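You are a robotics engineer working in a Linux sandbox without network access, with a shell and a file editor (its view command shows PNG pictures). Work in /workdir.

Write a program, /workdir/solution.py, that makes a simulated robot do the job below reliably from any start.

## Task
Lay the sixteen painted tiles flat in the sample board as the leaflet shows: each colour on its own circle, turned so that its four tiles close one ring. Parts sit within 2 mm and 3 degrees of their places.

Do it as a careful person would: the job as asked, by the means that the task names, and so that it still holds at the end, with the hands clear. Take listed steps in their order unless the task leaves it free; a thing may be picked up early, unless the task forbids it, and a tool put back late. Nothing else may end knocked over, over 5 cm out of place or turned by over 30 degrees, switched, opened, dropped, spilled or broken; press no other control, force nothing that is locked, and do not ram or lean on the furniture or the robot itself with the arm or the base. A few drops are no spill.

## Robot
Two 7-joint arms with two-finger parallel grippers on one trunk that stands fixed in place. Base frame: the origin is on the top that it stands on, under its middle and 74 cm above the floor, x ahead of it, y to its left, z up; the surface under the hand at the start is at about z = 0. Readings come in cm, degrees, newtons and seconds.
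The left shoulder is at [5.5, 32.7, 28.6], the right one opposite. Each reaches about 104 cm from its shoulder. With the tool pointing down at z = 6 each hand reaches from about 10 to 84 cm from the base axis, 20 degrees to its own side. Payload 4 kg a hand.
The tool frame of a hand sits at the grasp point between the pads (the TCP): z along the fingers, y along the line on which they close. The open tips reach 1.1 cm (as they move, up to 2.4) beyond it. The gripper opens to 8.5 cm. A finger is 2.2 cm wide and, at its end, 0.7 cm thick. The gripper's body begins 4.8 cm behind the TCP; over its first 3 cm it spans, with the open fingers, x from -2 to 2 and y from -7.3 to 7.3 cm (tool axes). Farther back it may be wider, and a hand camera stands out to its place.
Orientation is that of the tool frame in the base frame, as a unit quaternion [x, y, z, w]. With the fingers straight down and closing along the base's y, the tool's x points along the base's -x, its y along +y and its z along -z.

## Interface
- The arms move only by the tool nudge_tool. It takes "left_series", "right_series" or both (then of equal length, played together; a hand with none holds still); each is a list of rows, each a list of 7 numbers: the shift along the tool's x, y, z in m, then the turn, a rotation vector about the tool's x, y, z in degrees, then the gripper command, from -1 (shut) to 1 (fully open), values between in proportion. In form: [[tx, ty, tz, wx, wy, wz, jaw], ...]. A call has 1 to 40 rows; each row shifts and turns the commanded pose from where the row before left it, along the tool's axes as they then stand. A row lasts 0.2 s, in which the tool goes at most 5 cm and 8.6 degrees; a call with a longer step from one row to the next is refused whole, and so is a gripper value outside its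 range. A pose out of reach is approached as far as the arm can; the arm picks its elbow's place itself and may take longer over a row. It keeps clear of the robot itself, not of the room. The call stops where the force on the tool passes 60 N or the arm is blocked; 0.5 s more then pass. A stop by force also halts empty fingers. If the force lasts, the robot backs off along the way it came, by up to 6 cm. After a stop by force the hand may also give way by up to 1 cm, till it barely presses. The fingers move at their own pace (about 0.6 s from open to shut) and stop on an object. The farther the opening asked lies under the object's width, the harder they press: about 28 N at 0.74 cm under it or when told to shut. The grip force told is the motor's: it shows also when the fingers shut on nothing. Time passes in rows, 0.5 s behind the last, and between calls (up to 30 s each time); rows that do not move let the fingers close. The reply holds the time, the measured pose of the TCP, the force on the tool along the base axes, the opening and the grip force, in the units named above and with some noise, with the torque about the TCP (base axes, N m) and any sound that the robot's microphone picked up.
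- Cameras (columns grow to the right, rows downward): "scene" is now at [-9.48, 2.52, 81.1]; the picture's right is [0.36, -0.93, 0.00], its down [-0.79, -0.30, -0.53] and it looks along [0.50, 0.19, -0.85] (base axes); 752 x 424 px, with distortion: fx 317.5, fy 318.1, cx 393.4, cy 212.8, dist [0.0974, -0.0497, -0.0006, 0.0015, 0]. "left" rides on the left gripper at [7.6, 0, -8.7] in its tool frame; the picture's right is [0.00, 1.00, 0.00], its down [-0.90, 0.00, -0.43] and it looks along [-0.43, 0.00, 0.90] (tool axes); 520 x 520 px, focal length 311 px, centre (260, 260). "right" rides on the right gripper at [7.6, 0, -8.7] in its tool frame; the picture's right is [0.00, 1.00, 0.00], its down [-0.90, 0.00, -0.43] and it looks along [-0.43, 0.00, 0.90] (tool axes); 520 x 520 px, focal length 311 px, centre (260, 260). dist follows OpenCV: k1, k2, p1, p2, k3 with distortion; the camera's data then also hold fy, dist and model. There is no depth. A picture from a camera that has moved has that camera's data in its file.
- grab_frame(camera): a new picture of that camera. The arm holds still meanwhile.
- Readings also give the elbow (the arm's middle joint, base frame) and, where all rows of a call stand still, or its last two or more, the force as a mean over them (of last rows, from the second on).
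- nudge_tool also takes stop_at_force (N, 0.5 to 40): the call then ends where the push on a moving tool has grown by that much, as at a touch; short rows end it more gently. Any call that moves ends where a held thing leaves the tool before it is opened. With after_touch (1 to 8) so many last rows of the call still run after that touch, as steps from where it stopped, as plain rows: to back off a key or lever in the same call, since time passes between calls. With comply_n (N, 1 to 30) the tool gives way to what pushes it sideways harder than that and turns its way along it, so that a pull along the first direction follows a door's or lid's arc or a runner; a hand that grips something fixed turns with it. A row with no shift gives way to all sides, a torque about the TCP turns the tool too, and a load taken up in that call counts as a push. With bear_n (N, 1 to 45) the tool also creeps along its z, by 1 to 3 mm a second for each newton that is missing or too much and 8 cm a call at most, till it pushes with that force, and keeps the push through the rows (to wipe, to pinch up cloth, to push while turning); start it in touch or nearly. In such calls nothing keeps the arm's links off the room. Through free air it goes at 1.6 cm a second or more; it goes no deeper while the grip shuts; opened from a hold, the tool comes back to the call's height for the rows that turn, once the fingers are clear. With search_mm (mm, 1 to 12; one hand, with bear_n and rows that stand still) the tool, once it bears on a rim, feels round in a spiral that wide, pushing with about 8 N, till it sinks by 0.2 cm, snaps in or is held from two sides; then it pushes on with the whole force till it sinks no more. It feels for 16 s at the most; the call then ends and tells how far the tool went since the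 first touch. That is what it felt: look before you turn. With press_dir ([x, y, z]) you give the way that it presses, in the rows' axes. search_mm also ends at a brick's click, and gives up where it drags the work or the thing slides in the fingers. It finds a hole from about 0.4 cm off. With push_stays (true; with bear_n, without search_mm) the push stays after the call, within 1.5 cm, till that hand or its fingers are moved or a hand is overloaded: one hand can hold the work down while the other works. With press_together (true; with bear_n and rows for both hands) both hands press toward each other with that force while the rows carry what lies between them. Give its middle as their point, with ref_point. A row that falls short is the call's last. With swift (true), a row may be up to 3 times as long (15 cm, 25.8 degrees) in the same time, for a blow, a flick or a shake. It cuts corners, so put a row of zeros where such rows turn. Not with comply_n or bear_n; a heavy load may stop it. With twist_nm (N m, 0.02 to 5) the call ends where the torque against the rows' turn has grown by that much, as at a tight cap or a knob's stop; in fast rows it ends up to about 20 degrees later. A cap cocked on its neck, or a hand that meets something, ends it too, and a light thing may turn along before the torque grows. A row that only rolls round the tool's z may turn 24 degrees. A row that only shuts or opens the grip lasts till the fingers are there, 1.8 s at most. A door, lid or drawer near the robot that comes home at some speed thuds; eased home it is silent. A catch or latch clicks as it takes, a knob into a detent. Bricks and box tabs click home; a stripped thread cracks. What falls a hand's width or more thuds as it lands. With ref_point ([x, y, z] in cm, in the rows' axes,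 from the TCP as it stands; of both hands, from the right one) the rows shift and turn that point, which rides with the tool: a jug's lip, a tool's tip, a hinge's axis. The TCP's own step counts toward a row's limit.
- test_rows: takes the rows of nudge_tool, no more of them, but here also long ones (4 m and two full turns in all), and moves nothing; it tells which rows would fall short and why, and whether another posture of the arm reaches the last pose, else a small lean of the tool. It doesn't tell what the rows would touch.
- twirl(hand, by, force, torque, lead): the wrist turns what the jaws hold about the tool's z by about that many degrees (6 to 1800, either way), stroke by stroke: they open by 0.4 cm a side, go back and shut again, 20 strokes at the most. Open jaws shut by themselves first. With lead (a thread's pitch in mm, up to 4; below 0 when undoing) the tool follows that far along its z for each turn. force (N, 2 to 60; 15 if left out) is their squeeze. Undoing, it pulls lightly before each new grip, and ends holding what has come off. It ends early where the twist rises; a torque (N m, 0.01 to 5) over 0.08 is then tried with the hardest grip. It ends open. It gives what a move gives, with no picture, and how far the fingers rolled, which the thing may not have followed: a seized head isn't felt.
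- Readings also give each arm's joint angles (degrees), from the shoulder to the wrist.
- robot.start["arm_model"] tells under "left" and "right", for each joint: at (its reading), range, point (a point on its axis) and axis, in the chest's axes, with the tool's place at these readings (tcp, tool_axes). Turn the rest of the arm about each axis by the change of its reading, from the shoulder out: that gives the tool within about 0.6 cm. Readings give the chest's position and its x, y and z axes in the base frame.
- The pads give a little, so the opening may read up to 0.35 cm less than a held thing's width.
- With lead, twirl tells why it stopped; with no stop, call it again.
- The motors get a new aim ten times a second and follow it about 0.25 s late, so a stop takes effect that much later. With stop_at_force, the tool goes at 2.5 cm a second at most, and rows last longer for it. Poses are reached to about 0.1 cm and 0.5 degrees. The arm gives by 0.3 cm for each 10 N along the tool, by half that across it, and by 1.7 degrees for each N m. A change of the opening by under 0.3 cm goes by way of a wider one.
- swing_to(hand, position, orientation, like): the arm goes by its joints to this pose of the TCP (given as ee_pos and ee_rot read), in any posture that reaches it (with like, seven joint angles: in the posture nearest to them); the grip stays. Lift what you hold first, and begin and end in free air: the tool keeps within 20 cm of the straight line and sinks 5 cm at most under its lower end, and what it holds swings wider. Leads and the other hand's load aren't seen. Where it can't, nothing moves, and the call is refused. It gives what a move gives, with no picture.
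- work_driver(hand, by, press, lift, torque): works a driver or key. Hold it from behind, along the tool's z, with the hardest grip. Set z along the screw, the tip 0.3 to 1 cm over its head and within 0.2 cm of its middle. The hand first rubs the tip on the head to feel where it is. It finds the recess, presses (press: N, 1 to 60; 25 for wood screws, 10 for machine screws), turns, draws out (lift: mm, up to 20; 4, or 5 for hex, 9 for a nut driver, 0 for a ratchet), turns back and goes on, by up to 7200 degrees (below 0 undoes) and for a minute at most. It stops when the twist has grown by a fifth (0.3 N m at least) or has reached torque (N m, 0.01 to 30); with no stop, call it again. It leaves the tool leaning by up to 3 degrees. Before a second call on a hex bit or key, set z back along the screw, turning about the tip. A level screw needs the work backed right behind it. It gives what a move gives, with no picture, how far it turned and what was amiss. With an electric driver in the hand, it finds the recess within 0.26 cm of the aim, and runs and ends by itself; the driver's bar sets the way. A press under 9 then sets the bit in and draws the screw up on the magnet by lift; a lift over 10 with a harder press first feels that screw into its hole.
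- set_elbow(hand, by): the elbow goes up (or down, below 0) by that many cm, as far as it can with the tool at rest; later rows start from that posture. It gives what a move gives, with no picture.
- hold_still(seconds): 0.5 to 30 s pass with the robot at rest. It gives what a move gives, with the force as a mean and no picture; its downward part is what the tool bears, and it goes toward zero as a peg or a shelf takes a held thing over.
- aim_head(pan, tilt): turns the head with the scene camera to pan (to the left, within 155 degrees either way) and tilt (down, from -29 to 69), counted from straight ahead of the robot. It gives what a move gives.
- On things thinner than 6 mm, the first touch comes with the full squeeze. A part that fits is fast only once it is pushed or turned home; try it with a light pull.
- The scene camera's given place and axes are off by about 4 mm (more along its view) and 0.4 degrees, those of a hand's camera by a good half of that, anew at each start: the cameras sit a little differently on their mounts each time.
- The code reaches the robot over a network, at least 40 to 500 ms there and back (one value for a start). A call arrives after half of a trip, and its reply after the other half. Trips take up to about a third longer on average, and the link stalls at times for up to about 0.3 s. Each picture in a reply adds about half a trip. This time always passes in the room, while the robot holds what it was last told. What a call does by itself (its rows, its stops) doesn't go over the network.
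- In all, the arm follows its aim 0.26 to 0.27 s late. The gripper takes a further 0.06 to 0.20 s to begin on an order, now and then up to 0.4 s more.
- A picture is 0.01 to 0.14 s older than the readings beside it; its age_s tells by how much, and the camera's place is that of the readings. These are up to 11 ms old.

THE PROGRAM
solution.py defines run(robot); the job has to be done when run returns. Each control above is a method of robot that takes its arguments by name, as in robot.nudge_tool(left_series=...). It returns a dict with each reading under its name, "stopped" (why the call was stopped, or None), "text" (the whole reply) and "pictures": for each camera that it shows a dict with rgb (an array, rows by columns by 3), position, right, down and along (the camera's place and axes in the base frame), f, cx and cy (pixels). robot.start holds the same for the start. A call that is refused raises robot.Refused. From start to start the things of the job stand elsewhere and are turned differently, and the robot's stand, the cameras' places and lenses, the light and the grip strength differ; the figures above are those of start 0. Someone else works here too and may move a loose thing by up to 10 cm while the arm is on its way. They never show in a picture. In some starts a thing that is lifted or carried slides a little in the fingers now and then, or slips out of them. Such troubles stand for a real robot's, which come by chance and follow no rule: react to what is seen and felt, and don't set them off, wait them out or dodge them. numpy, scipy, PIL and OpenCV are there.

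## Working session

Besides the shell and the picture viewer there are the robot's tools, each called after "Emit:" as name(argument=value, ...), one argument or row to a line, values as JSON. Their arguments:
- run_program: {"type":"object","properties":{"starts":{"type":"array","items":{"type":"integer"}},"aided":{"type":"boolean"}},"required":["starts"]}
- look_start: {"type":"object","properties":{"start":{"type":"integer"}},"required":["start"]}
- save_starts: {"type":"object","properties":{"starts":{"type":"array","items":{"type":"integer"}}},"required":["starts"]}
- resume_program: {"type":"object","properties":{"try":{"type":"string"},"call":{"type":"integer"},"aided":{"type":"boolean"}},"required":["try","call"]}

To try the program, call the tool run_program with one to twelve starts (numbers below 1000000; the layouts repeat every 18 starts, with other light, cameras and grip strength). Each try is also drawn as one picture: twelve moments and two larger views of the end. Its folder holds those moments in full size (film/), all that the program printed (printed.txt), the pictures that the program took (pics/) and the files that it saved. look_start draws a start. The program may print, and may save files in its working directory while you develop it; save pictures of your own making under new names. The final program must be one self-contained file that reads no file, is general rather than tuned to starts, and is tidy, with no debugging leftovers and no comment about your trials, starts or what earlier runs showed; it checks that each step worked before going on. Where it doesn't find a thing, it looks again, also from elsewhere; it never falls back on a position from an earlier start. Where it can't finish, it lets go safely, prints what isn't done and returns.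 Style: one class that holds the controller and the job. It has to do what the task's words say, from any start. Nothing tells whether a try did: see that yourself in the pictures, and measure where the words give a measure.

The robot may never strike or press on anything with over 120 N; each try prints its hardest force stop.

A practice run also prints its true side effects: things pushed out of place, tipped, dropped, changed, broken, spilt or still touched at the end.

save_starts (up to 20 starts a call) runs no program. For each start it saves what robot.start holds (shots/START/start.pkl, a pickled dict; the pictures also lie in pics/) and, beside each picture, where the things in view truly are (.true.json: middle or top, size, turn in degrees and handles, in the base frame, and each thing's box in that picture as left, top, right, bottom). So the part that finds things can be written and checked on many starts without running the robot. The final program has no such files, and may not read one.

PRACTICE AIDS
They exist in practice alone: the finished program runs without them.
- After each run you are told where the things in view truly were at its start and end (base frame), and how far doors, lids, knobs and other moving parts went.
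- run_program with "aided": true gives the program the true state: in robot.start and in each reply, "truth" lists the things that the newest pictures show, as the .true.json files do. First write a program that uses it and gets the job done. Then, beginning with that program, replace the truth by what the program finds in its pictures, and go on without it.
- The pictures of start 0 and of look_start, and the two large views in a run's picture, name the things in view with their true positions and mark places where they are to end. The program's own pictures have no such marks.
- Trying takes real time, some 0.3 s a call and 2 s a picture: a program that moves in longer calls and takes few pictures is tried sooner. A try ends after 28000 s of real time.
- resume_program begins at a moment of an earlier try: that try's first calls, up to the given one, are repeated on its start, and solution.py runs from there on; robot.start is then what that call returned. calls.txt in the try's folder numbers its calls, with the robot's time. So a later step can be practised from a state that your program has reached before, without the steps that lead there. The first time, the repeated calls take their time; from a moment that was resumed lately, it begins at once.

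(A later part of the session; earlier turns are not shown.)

View /tmp/a.png

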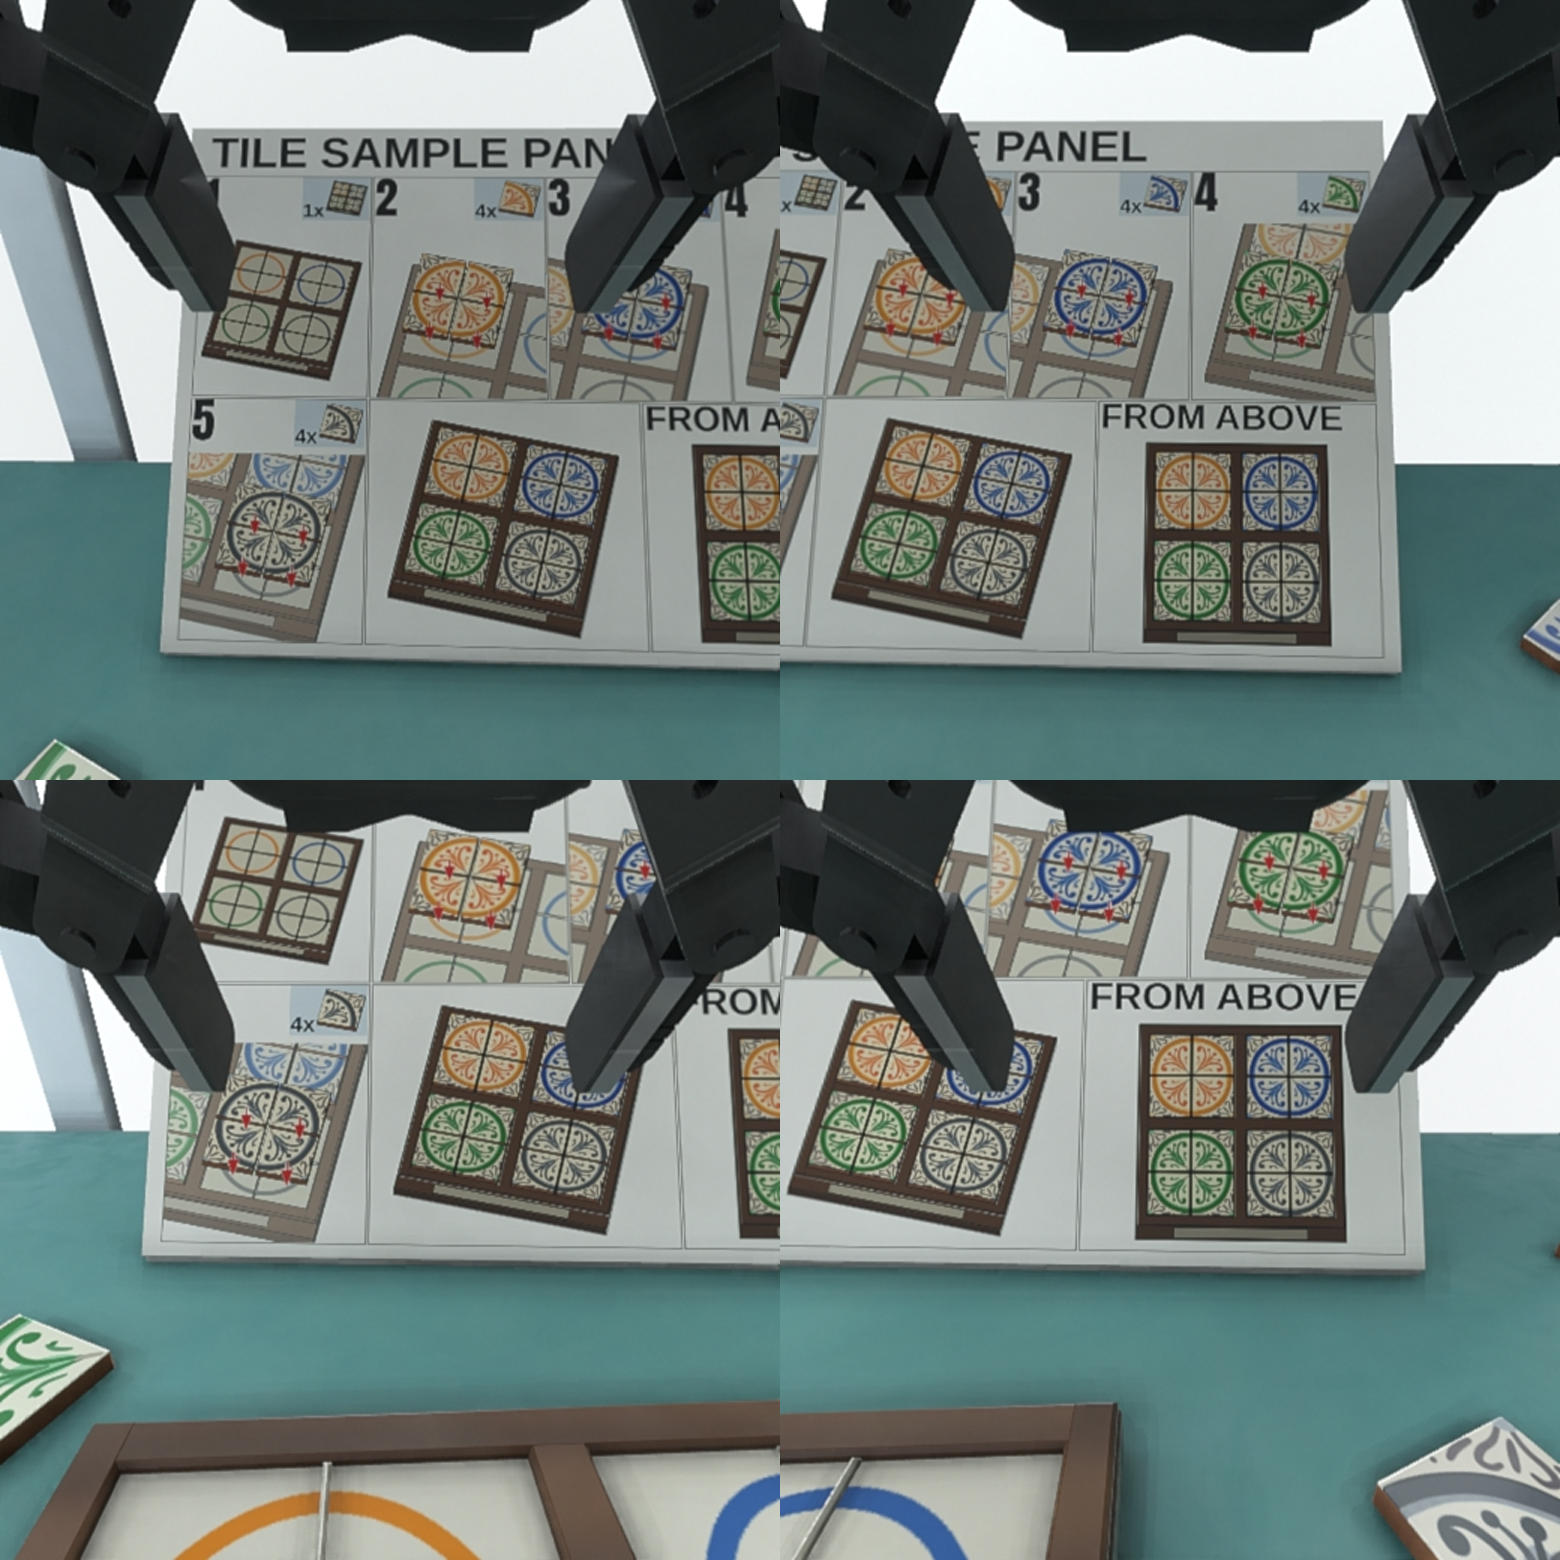

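View /tmp/b.png

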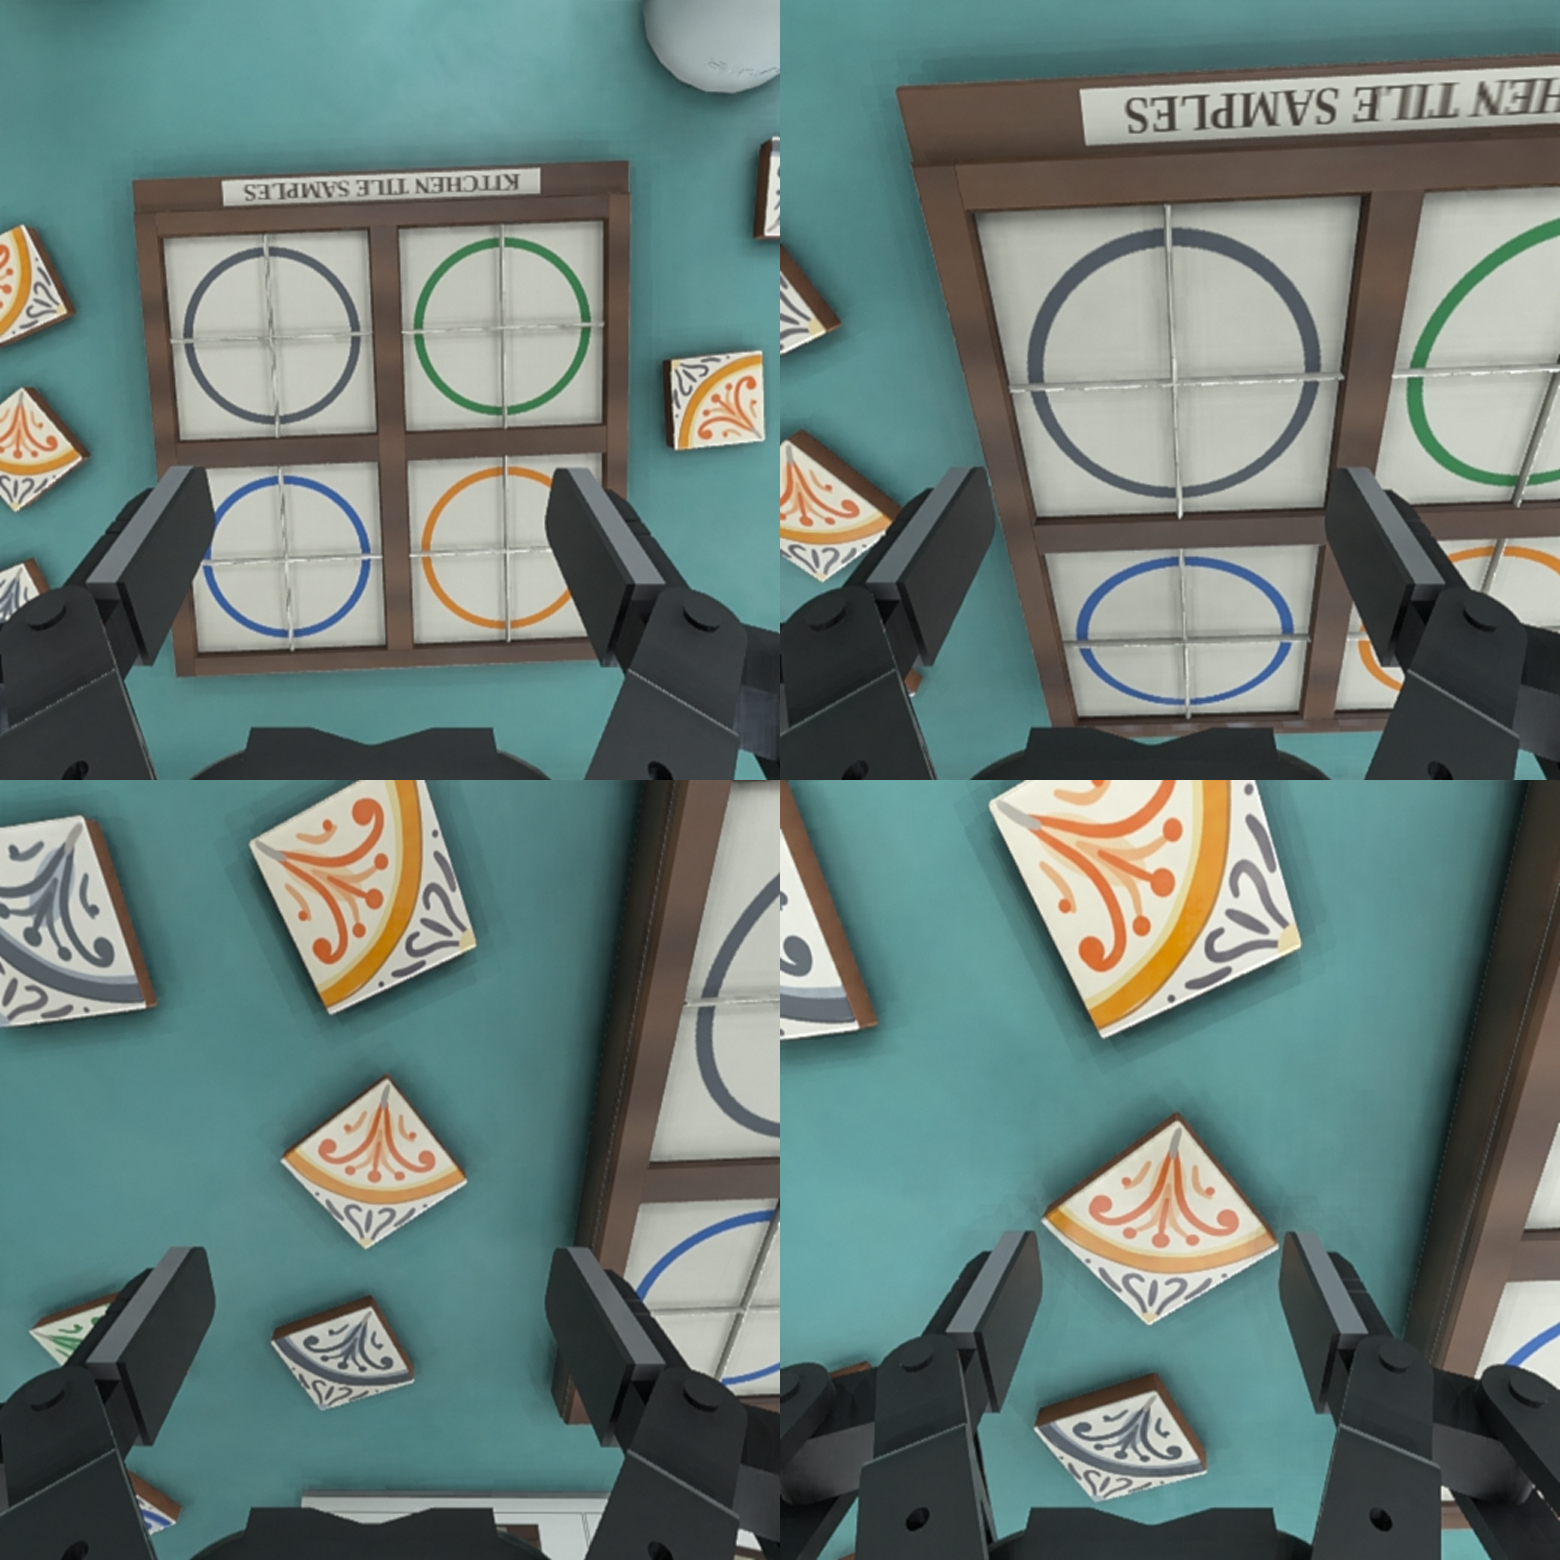

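```bash
cd /workdir; cat > dev/base.py <<'E'
import numpy as np, cv2, pickle, time
from scipy.spatial.transform import Rotation as Rot
DOWN=np.array([[-1,0,0],[0,1,0],[0,0,-1.]])
def Rz(a): return Rot.from_euler('z',a,degrees=True).as_matrix()
def Ry(a): return Rot.from_euler('y',a,degrees=True).as_matrix()
def Rx(a): return Rot.from_euler('x',a,degrees=True).as_matrix()
np.set_printoptions(suppress=True,linewidth=200)
class B:
    def __init__(s,robot):
        s.r=robot; s.last=robot.start; s.jaw={'left':1,'right':1}; s.n=0
        s.cmd={h:s.pose(h) for h in s.jaw}
    def pose(s,h):
        return np.array(s.last[h+'_ee_pos']),Rot.from_quat(s.last[h+'_ee_rot']).as_matrix()
    def rows(s,p,R,p1,R1,jaw,step=4,turn=8):
        rv=Rot.from_matrix(R.T@R1).as_rotvec(degrees=True)
        n=max(1,int(np.ceil(max(np.linalg.norm(p1-p)/step,np.linalg.norm(rv)/turn))))
        out=[]
        for i in range(n):
            Ri=R@Rot.from_rotvec(rv*i/n,degrees=True).as_matrix()
            out.append([*(Ri.T@(p1-p)/n/100),*(rv/n),jaw])
        return [[float(v) for v in r] for r in out]
    def rep(s,h,tag=''):
        p,R=s.pose(h); p1,R1=s.cmd[h]
        print(tag,h,np.round(p1,2),'err',np.round(p-p1,2),'rot',np.round(Rot.from_matrix(R@R1.T).as_rotvec(degrees=True),2),s.last['stopped'],s.last['clock'],s.last[h+'_contact_force'],s.last[h+'_grip_width'],s.last[h+'_gripper_force'],s.last[h+'_joint angles'])
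    def move(s,h,p1,R1=None,jaw=None,step=4,turn=8,still=0,**kw):
        p,R=s.cmd[h]
        if R1 is None: R1=R
        if jaw is not None: s.jaw[h]=jaw
        p1=np.array(p1,float)
        rows=s.rows(p,R,p1,R1,s.jaw[h],step,turn)+[[0,0,0,0,0,0,s.jaw[h]]]*still
        while rows:
            s.last=s.r.nudge_tool(**{h+'_series':rows[:40]},**kw); rows=rows[40:]
        s.cmd[h]=(p1,R1)
        s.rep(h,'move')
        if s.last['stopped']: s.cmd[h]=s.pose(h); print('   at',s.cmd[h][0])
        return s.last
    def hold(s,h,t=0.5):
        s.last=s.r.hold_still(seconds=t); s.rep(h,'hold')
    def grab(s,c,name=None):
        r=s.r.grab_frame(camera=c)
        if name: pickle.dump(r,open(name+'.pkl','wb'))
        return r
E
cat dev/base.py > solution.py; cat >> solution.py <<'E'
def run(robot):
    b=B(robot); h='right'
    print(b.last.get('truth'))
    b.move(h,[46,2,20],Ry(15)@DOWN); b.hold(h); b.hold(h); b.hold(h,2); b.grab(h)
    for yaw in (0,90,180,-90+360):
        pass
    for yaw in (0,60,120,180):
        b.move(h,[46,0,16],Rz(-yaw)@Ry(10)@DOWN,still=3); b.hold(h); b.grab(h)
    b.move(h,[46,0,16],Rz(-90)@DOWN)
    b.move(h,[46,0,16],Rz(0)@DOWN)
    b.move(h,[46,0,16],Rz(70)@DOWN,still=3); b.grab(h)
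    b.move(h,[46,0,8],Rz(70)@DOWN,still=3); b.grab(h)
    b.move(h,[43,-3.5,4.5],Rz(0)@DOWN,still=3); b.grab(h)
    b.move(h,[43,-3.5,4.5],Rz(-90)@DOWN,still=3); b.grab(h)
    b.move(h,[43,-3.5,6],Rz(0)@Ry(-35)@DOWN,still=3); b.grab(h)
    b.move(h,[43,-3.5,6],Rz(0)@DOWN,still=3)
    for d in ([0.05,0,0],[0.1,0,0],[0.15,0,0],[0.2,0,0],[0.15,0,0],[0.1,0,0],[0.1,0.05,0],[0.1,0.1,0],[0.1,0.05,0],[0.1,0.05,0.05],[0.1,0.05,0.1]):
        b.move(h,np.array([43,-3.5,6])+d,still=2)
    def touch(x,y,z0,jaw,tag):
        b.move(h,[x,y,6],DOWN,jaw=jaw,still=4); b.move(h,[x,y,z0],still=2)
        r=b.move(h,[x,y,z0-2.5],step=0.1,stop_at_force=3)
        b.hold(h)
        print('TOUCH',tag,b.last[h+'_ee_pos'],b.last[h+'_contact_force'],b.last[h+'_grip_width'])
        if tag=='floor': print(r['text'])
        b.move(h,[x,y,6],DOWN)
    touch(42.7,-0.8,5.2,-1,'floor')
    touch(40.05,-3.45,5.2,-1,'cross')
    touch(46,2.5,5.2,-1,'frame')
    for j in (-1,-0.5,0,0.18,0.35,0.6,1):
        touch(27,-15,3.0,j,'table %s'%j)
E
```

```text
(no output)
```

Emit:
run_program(
  starts=[0],
  aided=true,
)

```text
start 0: the program ran to its end; ended at 179 s after 91 calls; force stops 0; side effects: none; picture: runs/004_start0/film.png
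truly, at the start (base frame, cm): sample board middle [46.0, 1.7, 1.1], turned 0.0 degrees; orange tile middle [76.1, -9.0, 0.5], turned 9.0 degrees; orange tile middle [27.2, -3.3, 0.5], turned 52.0 degrees; orange tile middle [15.7, 21.3, 0.5], turned -149.0 degrees; orange tile middle [77.8, 16.7, 0.5], turned -78.0 degrees; blue tile middle [10.5, 9.8, 0.5], turned -58.0 degrees; blue tile middle [36.9, -20.6, 0.5], turned 115.0 degrees; blue tile middle [7.1, -24.2, 0.5], turned 177.0 degrees; blue tile middle [47.9, -21.9, 0.5], turned -89.0 degrees; green tile middle [72.5, 4.1, 0.5], turned 98.0 degrees; green tile middle [21.2, 11.8, 0.5], turned -12.0 degrees; green tile middle [13.8, -2.0, 0.5], turned -71.0 degrees; green tile middle [76.2, -21.4, 0.5], turned 135.0 degrees; grey tile middle [59.8, -25.1, 0.5], turned -6.0 degrees; grey tile middle [86.2, 3.0, 0.5], turned -29.0 degrees; grey tile middle [66.9, 12.6, 0.5], turned -59.0 degrees
truly, at the end (base frame, cm): sample board middle [46.0, 1.7, 1.1], turned 0.0 degrees; orange tile middle [76.1, -9.0, 0.5], turned 9.0 degrees; orange tile middle [27.2, -3.3, 0.5], turned 52.0 degrees; orange tile middle [15.7, 21.3, 0.5], turned -149.0 degrees; orange tile middle [77.8, 16.7, 0.5], turned -78.0 degrees; blue tile middle [10.5, 9.8, 0.5], turned -58.0 degrees; blue tile middle [36.9, -20.6, 0.5], turned 115.0 degrees; blue tile middle [7.1, -24.2, 0.5], turned 177.0 degrees; blue tile middle [47.9, -21.9, 0.5], turned -89.0 degrees; green tile middle [72.5, 4.1, 0.5], turned 98.0 degrees; green tile middle [21.2, 11.8, 0.5], turned -12.0 degrees; green tile middle [13.8, -2.0, 0.5], turned -71.0 degrees; green tile middle [76.2, -21.4, 0.5], turned 135.0 degrees; grey tile middle [86.2, 3.0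, 0.5], turned -29.0 degrees; grey tile middle [66.9, 12.6, 0.5], turned -59.0 degrees; grey tile middle [20.0, -14.9, 0.5], turned 154.0 degrees
3.0, 35.6, -23.7, 137.6, 56.5, 16.4, 82.2]
   at [ 26.91 -14.98   1.95]
hold right [ 26.91 -14.98   1.95] err [0.01 0.01 0.  ] rot [0. 0. 0.] None 154.5 [-0.2, -0.5, -0.7] 5.8 0.1 [23.0, 35.6, -23.7, 137.6, 56.5, 16.4, 82.2]
TOUCH table 0.35 [26.92, -14.97, 1.95] [-0.2, -0.5, -0.7] 5.8
move right [ 27. -15.   6.] err [-0.12 -0.14  0.05] rot [ 0.34 -0.11  0.23] None 155.9 [0.3, 0.0, 0.7] 5.8 0.0 [11.8, 30.3, -37.5, 136.2, 45.1, 25.5, 92.8]
move right [ 27. -15.   6.] err [-0.1  -0.14  0.  ] rot [0.34 0.   0.23] None 158.1 [1.1, 0.4, -0.5] 6.79 0.1 [11.7, 30.5, -37.5, 136.1, 45.1, 25.6, 92.9]
move right [ 27. -15.   3.] err [-0.03  0.05  0.  ] rot [0.34 0.   0.23] None 159.7 [-0.8, 0.4, 0.0] 6.79 0.1 [19.3, 34.3, -28.0, 137.3, 53.8, 18.9, 85.0]
move right [ 27.  -15.    0.5] err [-0.14  0.1   1.2 ] rot [0.23 0.   0.23] stopped in row 15 (right hand): the force on the tool changed by as much as was asked; the commanded pose now lies on the row's line, as far along as the tool got 163.7 [-0.6, 1.0, 0.8] 6.79 0.6 [23.6, 35.9, -22.7, 137.9, 58.1, 15.3, 80.8]
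   at [ 26.86 -14.9    1.7 ]
hold right [ 26.86 -14.9    1.7 ] err [0.01 0.   0.  ] rot [0. 0. 0.] None 165.2 [-1.5, -0.1, 1.0] 6.79 0.5 [23.5, 35.9, -22.7, 137.9, 58.1, 15.3, 80.8]
TOUCH table 0.6 [26.87, -14.9, 1.7] [-1.5, -0.1, 1.0] 6.79
move right [ 27. -15.   6.] err [ 0.24 -0.01 -0.01] rot [ 0.34 -0.23  0.23] None 166.6 [0.6, 0.2, -0.2] 6.79 0.0 [11.3, 30.8, -37.9, 135.6, 45.6, 26.0, 92.7]
move right [ 27. -15.   6.] err [0.2  0.   0.01] rot [0.34 0.   0.23] None 169.0 [-1.3, 0.0, -0.7] 8.47 0.0 [11.1, 30.8, -38.1, 135.6, 45.3, 26.1, 92.9]
move right [ 27. -15.   3.] err [ 0.26 -0.09  0.03] rot [0.34 0.   0.23] None 170.6 [-0.2, 0.1, 0.0] 8.47 0.0 [18.2, 34.5, -28.7, 137.1, 54.2, 19.4, 85.2]
move right [ 27.  -15.    0.5] err [ 0.11 -0.04  0.62] rot [0.23 0.   0.23] stopped in row 22 (right hand): the force on the tool changed by as much as was asked; the commanded pose now lies on the row's line, as far along as the tool got 175.9 [-0.3, -0.8, 1.2] 8.5 0.2 [24.5, 36.8, -20.8, 137.9, 60.6, 14.0, 78.9]
   at [ 27.11 -15.04   1.12]
hold right [ 27.11 -15.04   1.12] err [ 0.01 -0.01  0.  ] rot [-0.    0.   -0.11] None 177.4 [-0.9, 0.9, 1.3] 8.5 0.2 [24.4, 36.8, -20.8, 137.9, 60.6, 14.0, 78.9]
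TOUCH table 1 [27.12, -15.05, 1.12] [-0.9, 0.9, 1.3] 8.5
move right [ 27. -15.   6.] err [ 0.   -0.13  0.02] rot [-0.34 -0.34 -0.34] None 178.8 [-0.1, -0.6, 0.5] 8.47 0.0 [12.0, 30.7, -37.9, 135.8, 45.8, 26.5, 91.2]
```

```bash
cd /workdir/runs/004_start0; cut -c1-230 printed.txt | head -100 | sed 's/stopped in row.*got/STOP/' | cut -c1-170; grep TOUCH printed.txt; ls pics
```

```text
[{'name': 'sample board', 'centre': [46.0, 1.7, 1.1], 'size': [25.2, 26.8, 2.2], 'yaw': 0.0, 'tilt': 0, 'foot_top_z': [0.0, 2.2]}, {'name': 'orange tile', 'centre': [76.1
move right [46.  2. 20.] err [-0.36 -0.11 -0.05] rot [ 0.23 -0.07 -0.03] None 2.8 [0.5, -0.1, -0.6] 8.52 0.2 [18.5, 49.3, -40.4, 62.7, 18.0, 86.3, 127.1]
hold right [46.  2. 20.] err [-0.37 -0.12 -0.06] rot [ 0.23 -0.07 -0.03] None 4.3 [-0.1, 0.9, -0.9] 8.52 0.1 [18.5, 49.4, -40.4, 62.7, 18.0, 86.3, 127.1]
hold right [46.  2. 20.] err [-0.37 -0.12 -0.06] rot [ 0.23 -0.07 -0.03] None 5.7 [0.2, -0.7, 0.1] 8.52 0.0 [18.5, 49.4, -40.4, 62.7, 18.0, 86.3, 127.1]
hold right [46.  2. 20.] err [-0.37 -0.12 -0.06] rot [ 0.23 -0.07 -0.03] None 8.7 [-0.3, -1.4, 0.0] 8.52 0.0 [18.5, 49.4, -40.4, 62.7, 18.0, 86.3, 127.1]
move right [46.  0. 16.] err [-0.1   0.25 -0.11] rot [ 0.11  0.33 -0.01] None 12.2 [-0.6, -0.2, -0.2] 8.52 0.0 [16.6, 47.7, -39.3, 73.2, 21.2, 75.0, 125.8]
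hold right [46.  0. 16.] err [-0.1   0.25 -0.09] rot [ 0.11  0.21 -0.01] None 13.7 [1.1, 0.0, -0.5] 8.52 0.0 [16.5, 47.7, -39.3, 73.3, 21.2, 75.0, 125.8]
move right [46.  0. 16.] err [0.02 0.09 0.02] rot [-0.02  0.08  0.13] None 17.5 [0.2, -0.3, -1.4] 8.52 0.0 [17.5, 38.7, -27.1, 85.0, 7.8, 58.2, 76.9]
hold right [46.  0. 16.] err [0.02 0.08 0.01] rot [-0.02  0.08  0.13] None 19.0 [-0.7, 0.1, -0.4] 8.52 0.0 [17.5, 38.7, -27.1, 85.0, 7.8, 58.2, 77.0]
move right [46.  0. 16.] err [-0.07  0.06 -0.02] rot [ 0.01  0.07 -0.02] None 23.0 [-0.1, 0.6, 0.9] 8.52 0.0 [31.4, 31.0, -8.5, 95.0, 0.8, 45.0, 21.1]
hold right [46.  0. 16.] err [-0.07  0.06 -0.02] rot [ 0.01  0.07 -0.02] None 24.4 [-1.3, -0.5, -0.3] 8.52 0.0 [31.4, 31.0, -8.5, 95.0, 0.8, 45.0, 21.1]
move right [46.  0. 16.] err [-0.05  0.04  0.03] rot [ 0.  -0.1 -0. ] None 28.3 [0.3, -0.4, 0.2] 8.52 0.1 [53.9, 31.8, 15.8, 93.7, -2.3, 47.8, -39.5]
hold right [46.  0. 16.] err [-0.04  0.07  0.05] rot [ 0.  -0.1 -0. ] None 29.8 [-0.1, 0.7, 0.6] 8.52 0.0 [53.9, 31.8, 15.8, 93.7, -2.3, 47.8, -39.5]
move right [46.  0. 16.] err [ 0.08  0.05 -0.04] rot [ 0.24 -0.08 -0.08] None 34.0 [0.0, 0.6, -0.3] 8.52 0.0 [31.7, 36.7, -12.7, 84.0, 8.6, 60.0, 43.7]
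move right [46.  0. 16.] err [ 0.06  0.02 -0.01] rot [0.23 0.   0.11] None 37.4 [0.0, -0.6, 0.0] 8.52 0.1 [19.3, 40.8, -35.1, 83.4, 24.7, 63.4, 121.3]
move right [46.  0. 16.] err [0.03 0.05 0.03] rot [ 0.07 -0.09 -0.11] None 40.9 [0.1, 0.4, 0.3] 8.52 0.0 [7.9, 51.5, -62.8, 82.7, 46.4, 73.9, 175.3]
move right [46.  0.  8.] err [ 0.07  0.23 -0.05] rot [ 0.07 -0.09 -0.2 ] None 43.6 [-0.1, -0.6, -0.2] 8.52 0.1 [9.4, 57.4, -58.0, 87.5, 52.0, 64.9, 171.3]
move right [43.  -3.5  4.5] err [-0.05  0.13 -0.01] rot [ 0.   -0.11 -0.11] None 47.7 [0.3, 0.9, 0.3] 8.52 0.0 [13.8, 49.3, -40.5, 99.2, 41.9, 47.6, 105.8]
move right [43.  -3.5  4.5] err [0.01 0.04 0.01] rot [ 0.   -0.16 -0.16] None 52.5 [0.4, 0.3, 0.0] 8.52 0.0 [27.1, 43.2, -17.7, 99.7, 19.0, 40.0, 34.9]
move right [43.  -3.5  6. ] err [-0.05 -0.03 -0.07] rot [-0.18  0.2  -0.18] None 57.2 [0.3, -0.6, -0.5] 8.52 0.0 [59.7, 38.6, 4.0, 124.7, 97.1, 26.5, 29.7]
move right [43.  -3.5  6. ] err [ 0.04  0.   -0.04] rot [ 0.    0.   -0.11] None 61.1 [-0.9, -0.1, 0.1] 8.52 0.0 [15.4, 46.4, -37.2, 98.7, 36.5, 47.6, 110.4]
move right [43.05 -3.5   6.  ] err [-0.01  0.   -0.03] rot [ 0.   -0.11 -0.11] None 62.7 [-0.6, 0.2, 0.7] 8.52 0.0 [15.4, 46.4, -37.2, 98.7, 36.5, 47.5, 110.4]
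move right [43.1 -3.5  6. ] err [ 0.02  0.05 -0.16] rot [-0.11  0.   -0.11] None 64.3 [0.3, 0.1, -0.1] 8.52 0.1 [15.5, 46.6, -37.1, 98.6, 36.5, 47.5, 110.4]
move right [43.15 -3.5   6.  ] err [-0.03  0.05 -0.16] rot [-0.11  0.   -0.11] None 65.8 [-0.3, 0.4, 0.5] 8.52 0.0 [15.5, 46.6, -37.1, 98.6, 36.5, 47.5, 110.4]
move right [43.2 -3.5  6. ] err [-0.08  0.05 -0.16] rot [-0.11  0.   -0.11] None 67.4 [0.3, -0.7, 0.6] 8.52 0.1 [15.5, 46.6, -37.1, 98.6, 36.5, 47.5, 110.4]
move right [43.15 -3.5   6.  ] err [-0.05  0.15 -0.02] rot [ 0.   -0.11 -0.11] None 69.1 [-0.2, -0.6, 0.0] 8.52 0.1 [15.6, 46.5, -37.2, 98.5, 36.5, 47.7, 110.4]
move right [43.1 -3.5  6. ] err [-0.01  0.14 -0.03] rot [-0.11  0.   -0.11] None 70.6 [0.0, -0.6, -0.6] 8.52 0.1 [15.5, 46.5, -37.2, 98.5, 36.5, 47.7, 110.4]
move right [43.1  -3.45  6.  ] err [-0.01  0.09 -0.03] rot [-0.11  0.   -0.11] None 72.2 [-0.3, 0.4, 0.8] 8.52 0.0 [15.5, 46.5, -37.2, 98.5, 36.5, 47.7, 110.4]
move right [43.1 -3.4  6. ] err [-0.01  0.04 -0.03] rot [-0.11  0.   -0.11] None 73.8 [-1.1, 0.3, -0.5] 8.52 0.1 [15.5, 46.5, -37.2, 98.5, 36.5, 47.7, 110.4]
move right [43.1  -3.45  6.  ] err [-0.01  0.09 -0.03] rot [ 0.    0.   -0.11] None 75.4 [0.3, -0.7, 0.7] 8.52 0.0 [15.5, 46.5, -37.2, 98.5, 36.5, 47.7, 110.4]
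move right [43.1  -3.45  6.05] err [-0.02  0.09  0.02] rot [ 0.   -0.11 -0.11] None 77.0 [0.0, 0.4, 0.2] 8.52 0.0 [15.5, 46.4, -37.2, 98.5, 36.4, 47.8, 110.4]
move right [43.1  -3.45  6.1 ] err [-0.03  0.08 -0.03] rot [ 0.    0.   -0.11] None 78.6 [-0.2, -0.2, 0.6] 8.52 0.1 [15.5, 46.4, -37.2, 98.5, 36.4, 47.8, 110.4]
move right [42.7 -0.8  6. ] err [-0.06  0.   -0.03] rot [-0.11  0.   -0.23] None 80.6 [0.6, -0.6, 0.0] 0.01 21.2 [18.9, 47.6, -37.0, 95.7, 36.1, 49.2, 108.5]
move right [42.7 -0.8  5.2] err [-0.09  0.09 -0.06] rot [-0.11  0.   -0.23] None 82.3 [0.0, 0.3, -0.2] 0.01 20.8 [19.3, 48.4, -36.4, 95.9, 36.7, 48.2, 108.0]
move right [42.7 -0.8  2.7] err [0.02 0.08 1.48] rot [-0.11  0.   -0.23] stopped in row 13 (right hand): the force on the tool changed by as much as was asked; the comman
   at [42.72 -0.72  4.18]
hold right [42.72 -0.72  4.18] err [0.01 0.01 0.  ] rot [0. 0. 0.] None 87.3 [-0.4, -0.4, -0.7] 0.01 21.6 [19.6, 49.4, -35.8, 96.0, 37.4, 47.2, 107.6]
TOUCH floor [42.73, -0.71, 4.18] [-0.4, -0.4, -0.7] 0.01
clock: 85.9
left_ee_pos: [37.37, 33.51, 24.44]
left_ee_rot: [0.001, 1.0, 0.0, 0.001]
left_contact_force: [-0.4, 0.1, -0.1]
left_ft_torque: [-0.03, 0.02, -0.01]
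left_grip_width: 8.5
left_gripper_force: 0.1
left_joint angles: [-117.9, -31.0, -84.2, 112.1, -32.3, 74.1, -135.5]
left_elbow: [15.46, 12.88, 64.23]
right_ee_pos: [42.72, -0.72, 4.18]
right_ee_rot: [0.002, 1.0, -0.001, 0.0]
right_contact_force: [-0.7, -0.9, 1.3]
right_ft_torque: [0.01, 0.01, 0.01]
right_grip_width: 0.01
right_gripper_force: 21.6
right_joint angles: [19.6, 49.4, -35.8, 96.0, 37.4, 47.2, 107.6]
right_elbow: [36.0, -22.69, 56.25]
right joints allow a turn about the tool's z of: [360.0, -90.0]
chest position: [0.0, -0.01, 28.6]
chest axes: [[1.0, 0.0, 0.0], [0.0, 1.0, 0.0], [0.0, 0.0, 1.0]]
head pan, tilt: [21.1, 57.8]
STOP
move right [42.7 -0.8  6. ] err [-0.05 -0.14 -0.01] rot [0.34 0.   0.23] None 88.5 [0.0, 0.2, -0.3] 0.01 21.1 [18.2, 47.6, -37.4, 96.1, 36.2, 48.8, 109.0]
move right [40.05 -3.45  6.  ] err [ 0.15  0.07 -0.1 ] rot [0.34 0.   0.23] None 90.5 [0.5, -0.1, 0.4] 0.01 21.6 [16.7, 44.6, -37.3, 103.3, 36.9, 44.7, 107.0]
move right [40.05 -3.45  5.2 ] err [ 0.1  -0.01 -0.19] rot [0.34 0.   0.23] None 92.1 [-0.6, -0.8, 0.7] 0.01 21.4 [17.1, 45.3, -36.5, 103.8, 37.7, 43.4, 106.3]
move right [40.05 -3.45  2.7 ] err [ 0.05 -0.08  1.79] rot [0.34 0.   0.23] stopped in row 9 (right hand): the force on the tool changed by as much as was asked; the comm
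   at [40.1  -3.53  4.49]
hold right [40.1  -3.53  4.49] err [ 0.   -0.01  0.  ] rot [0. 0. 0.] None 96.5 [0.6, -0.8, 0.4] 0.01 21.4 [17.4, 45.8, -36.1, 104.1, 38.2, 42.7, 105.9]
TOUCH cross [40.1, -3.54, 4.49] [0.6, -0.8, 0.4] 0.01
move right [40.05 -3.45  6.  ] err [-0.1   0.12 -0.05] rot [-0.23 -0.23  0.23] None 97.7 [-0.1, 0.2, 0.4] 0.01 20.8 [17.4, 44.4, -37.1, 103.3, 37.1, 45.1, 106.3]
move right [46.   2.5  6. ] err [-0.07  0.08  0.08] rot [-0.23 -0.11  0.11] None 100.0 [-0.3, 0.7, 0.1] 0.01 20.9 [21.3, 52.0, -37.2, 85.2, 35.9, 55.1, 111.3]
move right [46.   2.5  5.2] err [-0.09 -0.04  0.07] rot [-0.23 -0.11  0.23] None 101.6 [0.1, 0.3, -0.7] 0.01 21.2 [21.4, 52.6, -36.8, 85.7, 36.3, 54.1, 111.0]
move right [46.   2.5  2.7] err [-0.06  0.09  1.89] rot [-0.23 -0.11  0.23] stopped in row 10 (right hand): the force on the tool changed by as much as was asked; the com
   at [45.94  2.59  4.59]
hold right [45.94  2.59  4.59] err [0. 0. 0.] rot [0. 0. 0.] None 106.0 [0.2, -0.6, 1.5] 0.01 18.2 [21.7, 53.3, -36.4, 85.6, 36.7, 53.5, 110.7]
TOUCH frame [45.94, 2.59, 4.59] [0.2, -0.6, 1.5] 0.01
move right [46.   2.5  6. ] err [-0.03 -0.09 -0.03] rot [ 0.23  0.11 -0.34] None 107.2 [-0.6, -0.7, 1.2] 0.01 21.4 [20.7, 52.0, -37.4, 85.6, 35.7, 54.6, 111.2]
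move right [ 27. -15.   6.] err [-0.08  0.19 -0.11] rot [ 0.23  0.11 -0.34] None 110.4 [0.2, -0.6, -0.5] 0.01 21.6 [14.1, 30.1, -34.8, 135.7, 42.7, 24.7, 94.5]
move right [ 27. -15.   3.] err [-0.1   0.11 -0.04] rot [ 0.23  0.11 -0.34] None 112.0 [0.4, 0.7, -0.3] 0.01 21.6 [21.4, 33.9, -25.3, 137.4, 51.0, 17.6, 87.2]
move right [ 27.  -15.    0.5] err [-0.08  0.03  1.88] rot [ 0.23  0.   -0.34] stopped in row 8 (right hand): the force on the tool changed by as much as was asked; the c
   at [ 26.92 -14.97   2.38]
hold right [ 26.92 -14.97   2.38] err [0.   0.01 0.  ] rot [0.   0.11 0.  ] None 116.1 [0.9, -0.3, -0.3] 0.01 21.5 [22.9, 34.6, -23.2, 137.6, 52.6, 16.1, 85.8]
TOUCH table -1 [26.92, -14.96, 2.38] [0.9, -0.3, -0.3] 0.01
move right [ 27. -15.   6.] err [ 0.05 -0.08  0.03] rot [0.11 0.   0.23] None 117.3 [-0.4, -0.6, -0.6] 0.01 20.8 [12.9, 30.0, -35.8, 135.8, 43.2, 25.3, 95.0]
move right [ 27. -15.   6.] err [ 0.04 -0.1  -0.03] rot [-0.23  0.    0.11] None 119.7 [-0.6, 0.1, 0.1] 2.08 0.1 [13.2, 30.2, -35.7, 135.6, 43.1, 25.6, 94.8]
move right [ 27. -15.   3.] err [-0.02 -0.15 -0.05] rot [-0.23  0.11  0.11] None 121.2 [0.3, -0.2, 0.8] 2.08 0.1 [20.6, 34.1, -26.2, 137.2, 51.7, 18.5, 87.1]
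move right [ 27.  -15.    0.5] err [0.01 0.02 1.92] rot [-0.23  0.    0.11] stopped in row 8 (right hand): the force on the tool changed by as much as was asked; the comm
   at [ 27.01 -14.98   2.42]
hold right [ 27.01 -14.98   2.42] err [0.01 0.01 0.  ] rot [0. 0. 0.] None 125.2 [-0.5, -0.4, -0.4] 2.08 0.1 [22.3, 34.8, -24.3, 137.3, 53.2, 17.2, 85.5]
TOUCH table -0.5 [27.02, -14.97, 2.42] [-0.5, -0.4, -0.4] 2.08
move right [ 27. -15.   6.] err [0.03 0.01 0.  ] rot [-0.23 -0.11  0.23] None 126.4 [-0.6, -0.1, -0.7] 2.08 0.1 [13.2, 30.3, -36.1, 135.6, 43.7, 25.8, 94.0]
move right [ 27. -15.   6.] err [ 0.03  0.02 -0.03] rot [0.34 0.23 0.11] None 128.8 [-0.4, -0.5, -0.3] 4.27 0.0 [12.3, 30.4, -36.5, 135.6, 43.5, 25.4, 94.7]
move right [ 27. -15.   3.] err [ 0.2  -0.04 -0.01] rot [0.34 0.23 0.11] None 130.3 [-0.4, 0.7, -0.2] 4.27 0.1 [19.2, 34.3, -27.2, 137.0, 51.8, 18.7, 87.6]
move right [ 27.  -15.    0.5] err [ 0.05 -0.04  1.74] rot [0.23 0.23 0.11] stopped in row 10 (right hand): the force on the tool changed by as much as was asked; the com
   at [ 27.05 -15.04   2.24]
hold right [ 27.05 -15.04   2.24] err [0. 0. 0.] rot [ 0.11  0.   -0.  ] None 134.9 [1.1, 0.9, 0.5] 4.27 0.0 [21.8, 35.1, -24.1, 137.5, 54.3, 16.4, 85.1]
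TOUCH table 0 [27.05, -15.04, 2.24] [1.1, 0.9, 0.5] 4.27
move right [ 27. -15.   6.] err [ 0.04 -0.02 -0.09] rot [-0.23 -0.11 -0.46] None 136.1 [0.5, 0.4, 0.3] 4.27 0.0 [13.2, 30.4, -36.1, 135.6, 44.2, 25.7, 93.0]
move right [ 27. -15.   6.] err [ 0.04  0.   -0.09] rot [-0.23  0.   -0.46] None 138.3 [0.5, 0.4, 0.5] 5.02 0.0 [13.0, 30.5, -36.3, 135.6, 44.0, 25.8, 93.2]
move right [ 27. -15.   3.] err [-0.04 -0.05  0.  ] rot [-0.23  0.   -0.46] None 139.9 [-0.3, -0.6, -0.5] 5.02 0.1 [20.2, 34.2, -27.1, 137.1, 52.4, 19.0, 85.6]
move right [ 27.  -15.    0.5] err [0.06 0.   1.62] rot [-0.23  0.   -0.46] stopped in row 11 (right hand): the force on the tool changed by as much as was asked; the com
   at [ 27.06 -15.     2.12]
TOUCH floor [42.73, -0.71, 4.18] [-0.4, -0.4, -0.7] 0.01
TOUCH cross [40.1, -3.54, 4.49] [0.6, -0.8, 0.4] 0.01
TOUCH frame [45.94, 2.59, 4.59] [0.2, -0.6, 1.5] 0.01
TOUCH table -1 [26.92, -14.96, 2.38] [0.9, -0.3, -0.3] 0.01
TOUCH table -0.5 [27.02, -14.97, 2.42] [-0.5, -0.4, -0.4] 2.08
TOUCH table 0 [27.05, -15.04, 2.24] [1.1, 0.9, 0.5] 4.27
TOUCH table 0.18 [27.06, -14.99, 2.12] [-0.4, -0.9, 0.2] 5.02
TOUCH table 0.35 [26.92, -14.97, 1.95] [-0.2, -0.5, -0.7] 5.8
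TOUCH table 0.6 [26.87, -14.9, 1.7] [-1.5, -0.1, 1.0] 6.79
TOUCH table 1 [27.12, -15.05, 1.12] [-0.9, 0.9, 1.3] 8.5
000_left.json
000_left.png
000_right.json
000_right.png
000_scene.json
000_scene.png
006_right.json
006_right.png
010_right.json
010_right.png
014_right.json
014_right.png
018_right.json
018_right.png
022_right.json
022_right.png
028_right.json
028_right.png
030_right.json
030_right.png
033_right.json
033_right.png
035_right.json
035_right.png
038_right.json
038_right.png
```

```bash
cd /workdir/runs/004_start0/pics; cat 033_right.json; python3 -c "
import cv2,numpy as np
L=lambda n:cv2.imread(f'{n:03d}_right.png')
f=lambda im:cv2.resize(im[:330],None,fx=2.4,fy=2.4,interpolation=cv2.INTER_CUBIC)
cv2.imwrite('/tmp/a.png',np.vstack([f(L(33)),f(L(38))]))
"
```

```text
{"position": [35.36, -3.29, 13.19], "right": [0.0021, 1.0, 0.0], "down": [0.9026, -0.0019, 0.4304], "along": [0.4304, -0.0009, -0.9026], "f": 310.6, "cx": 260.0, "cy": 260.0, "age_s": 0.111}
```

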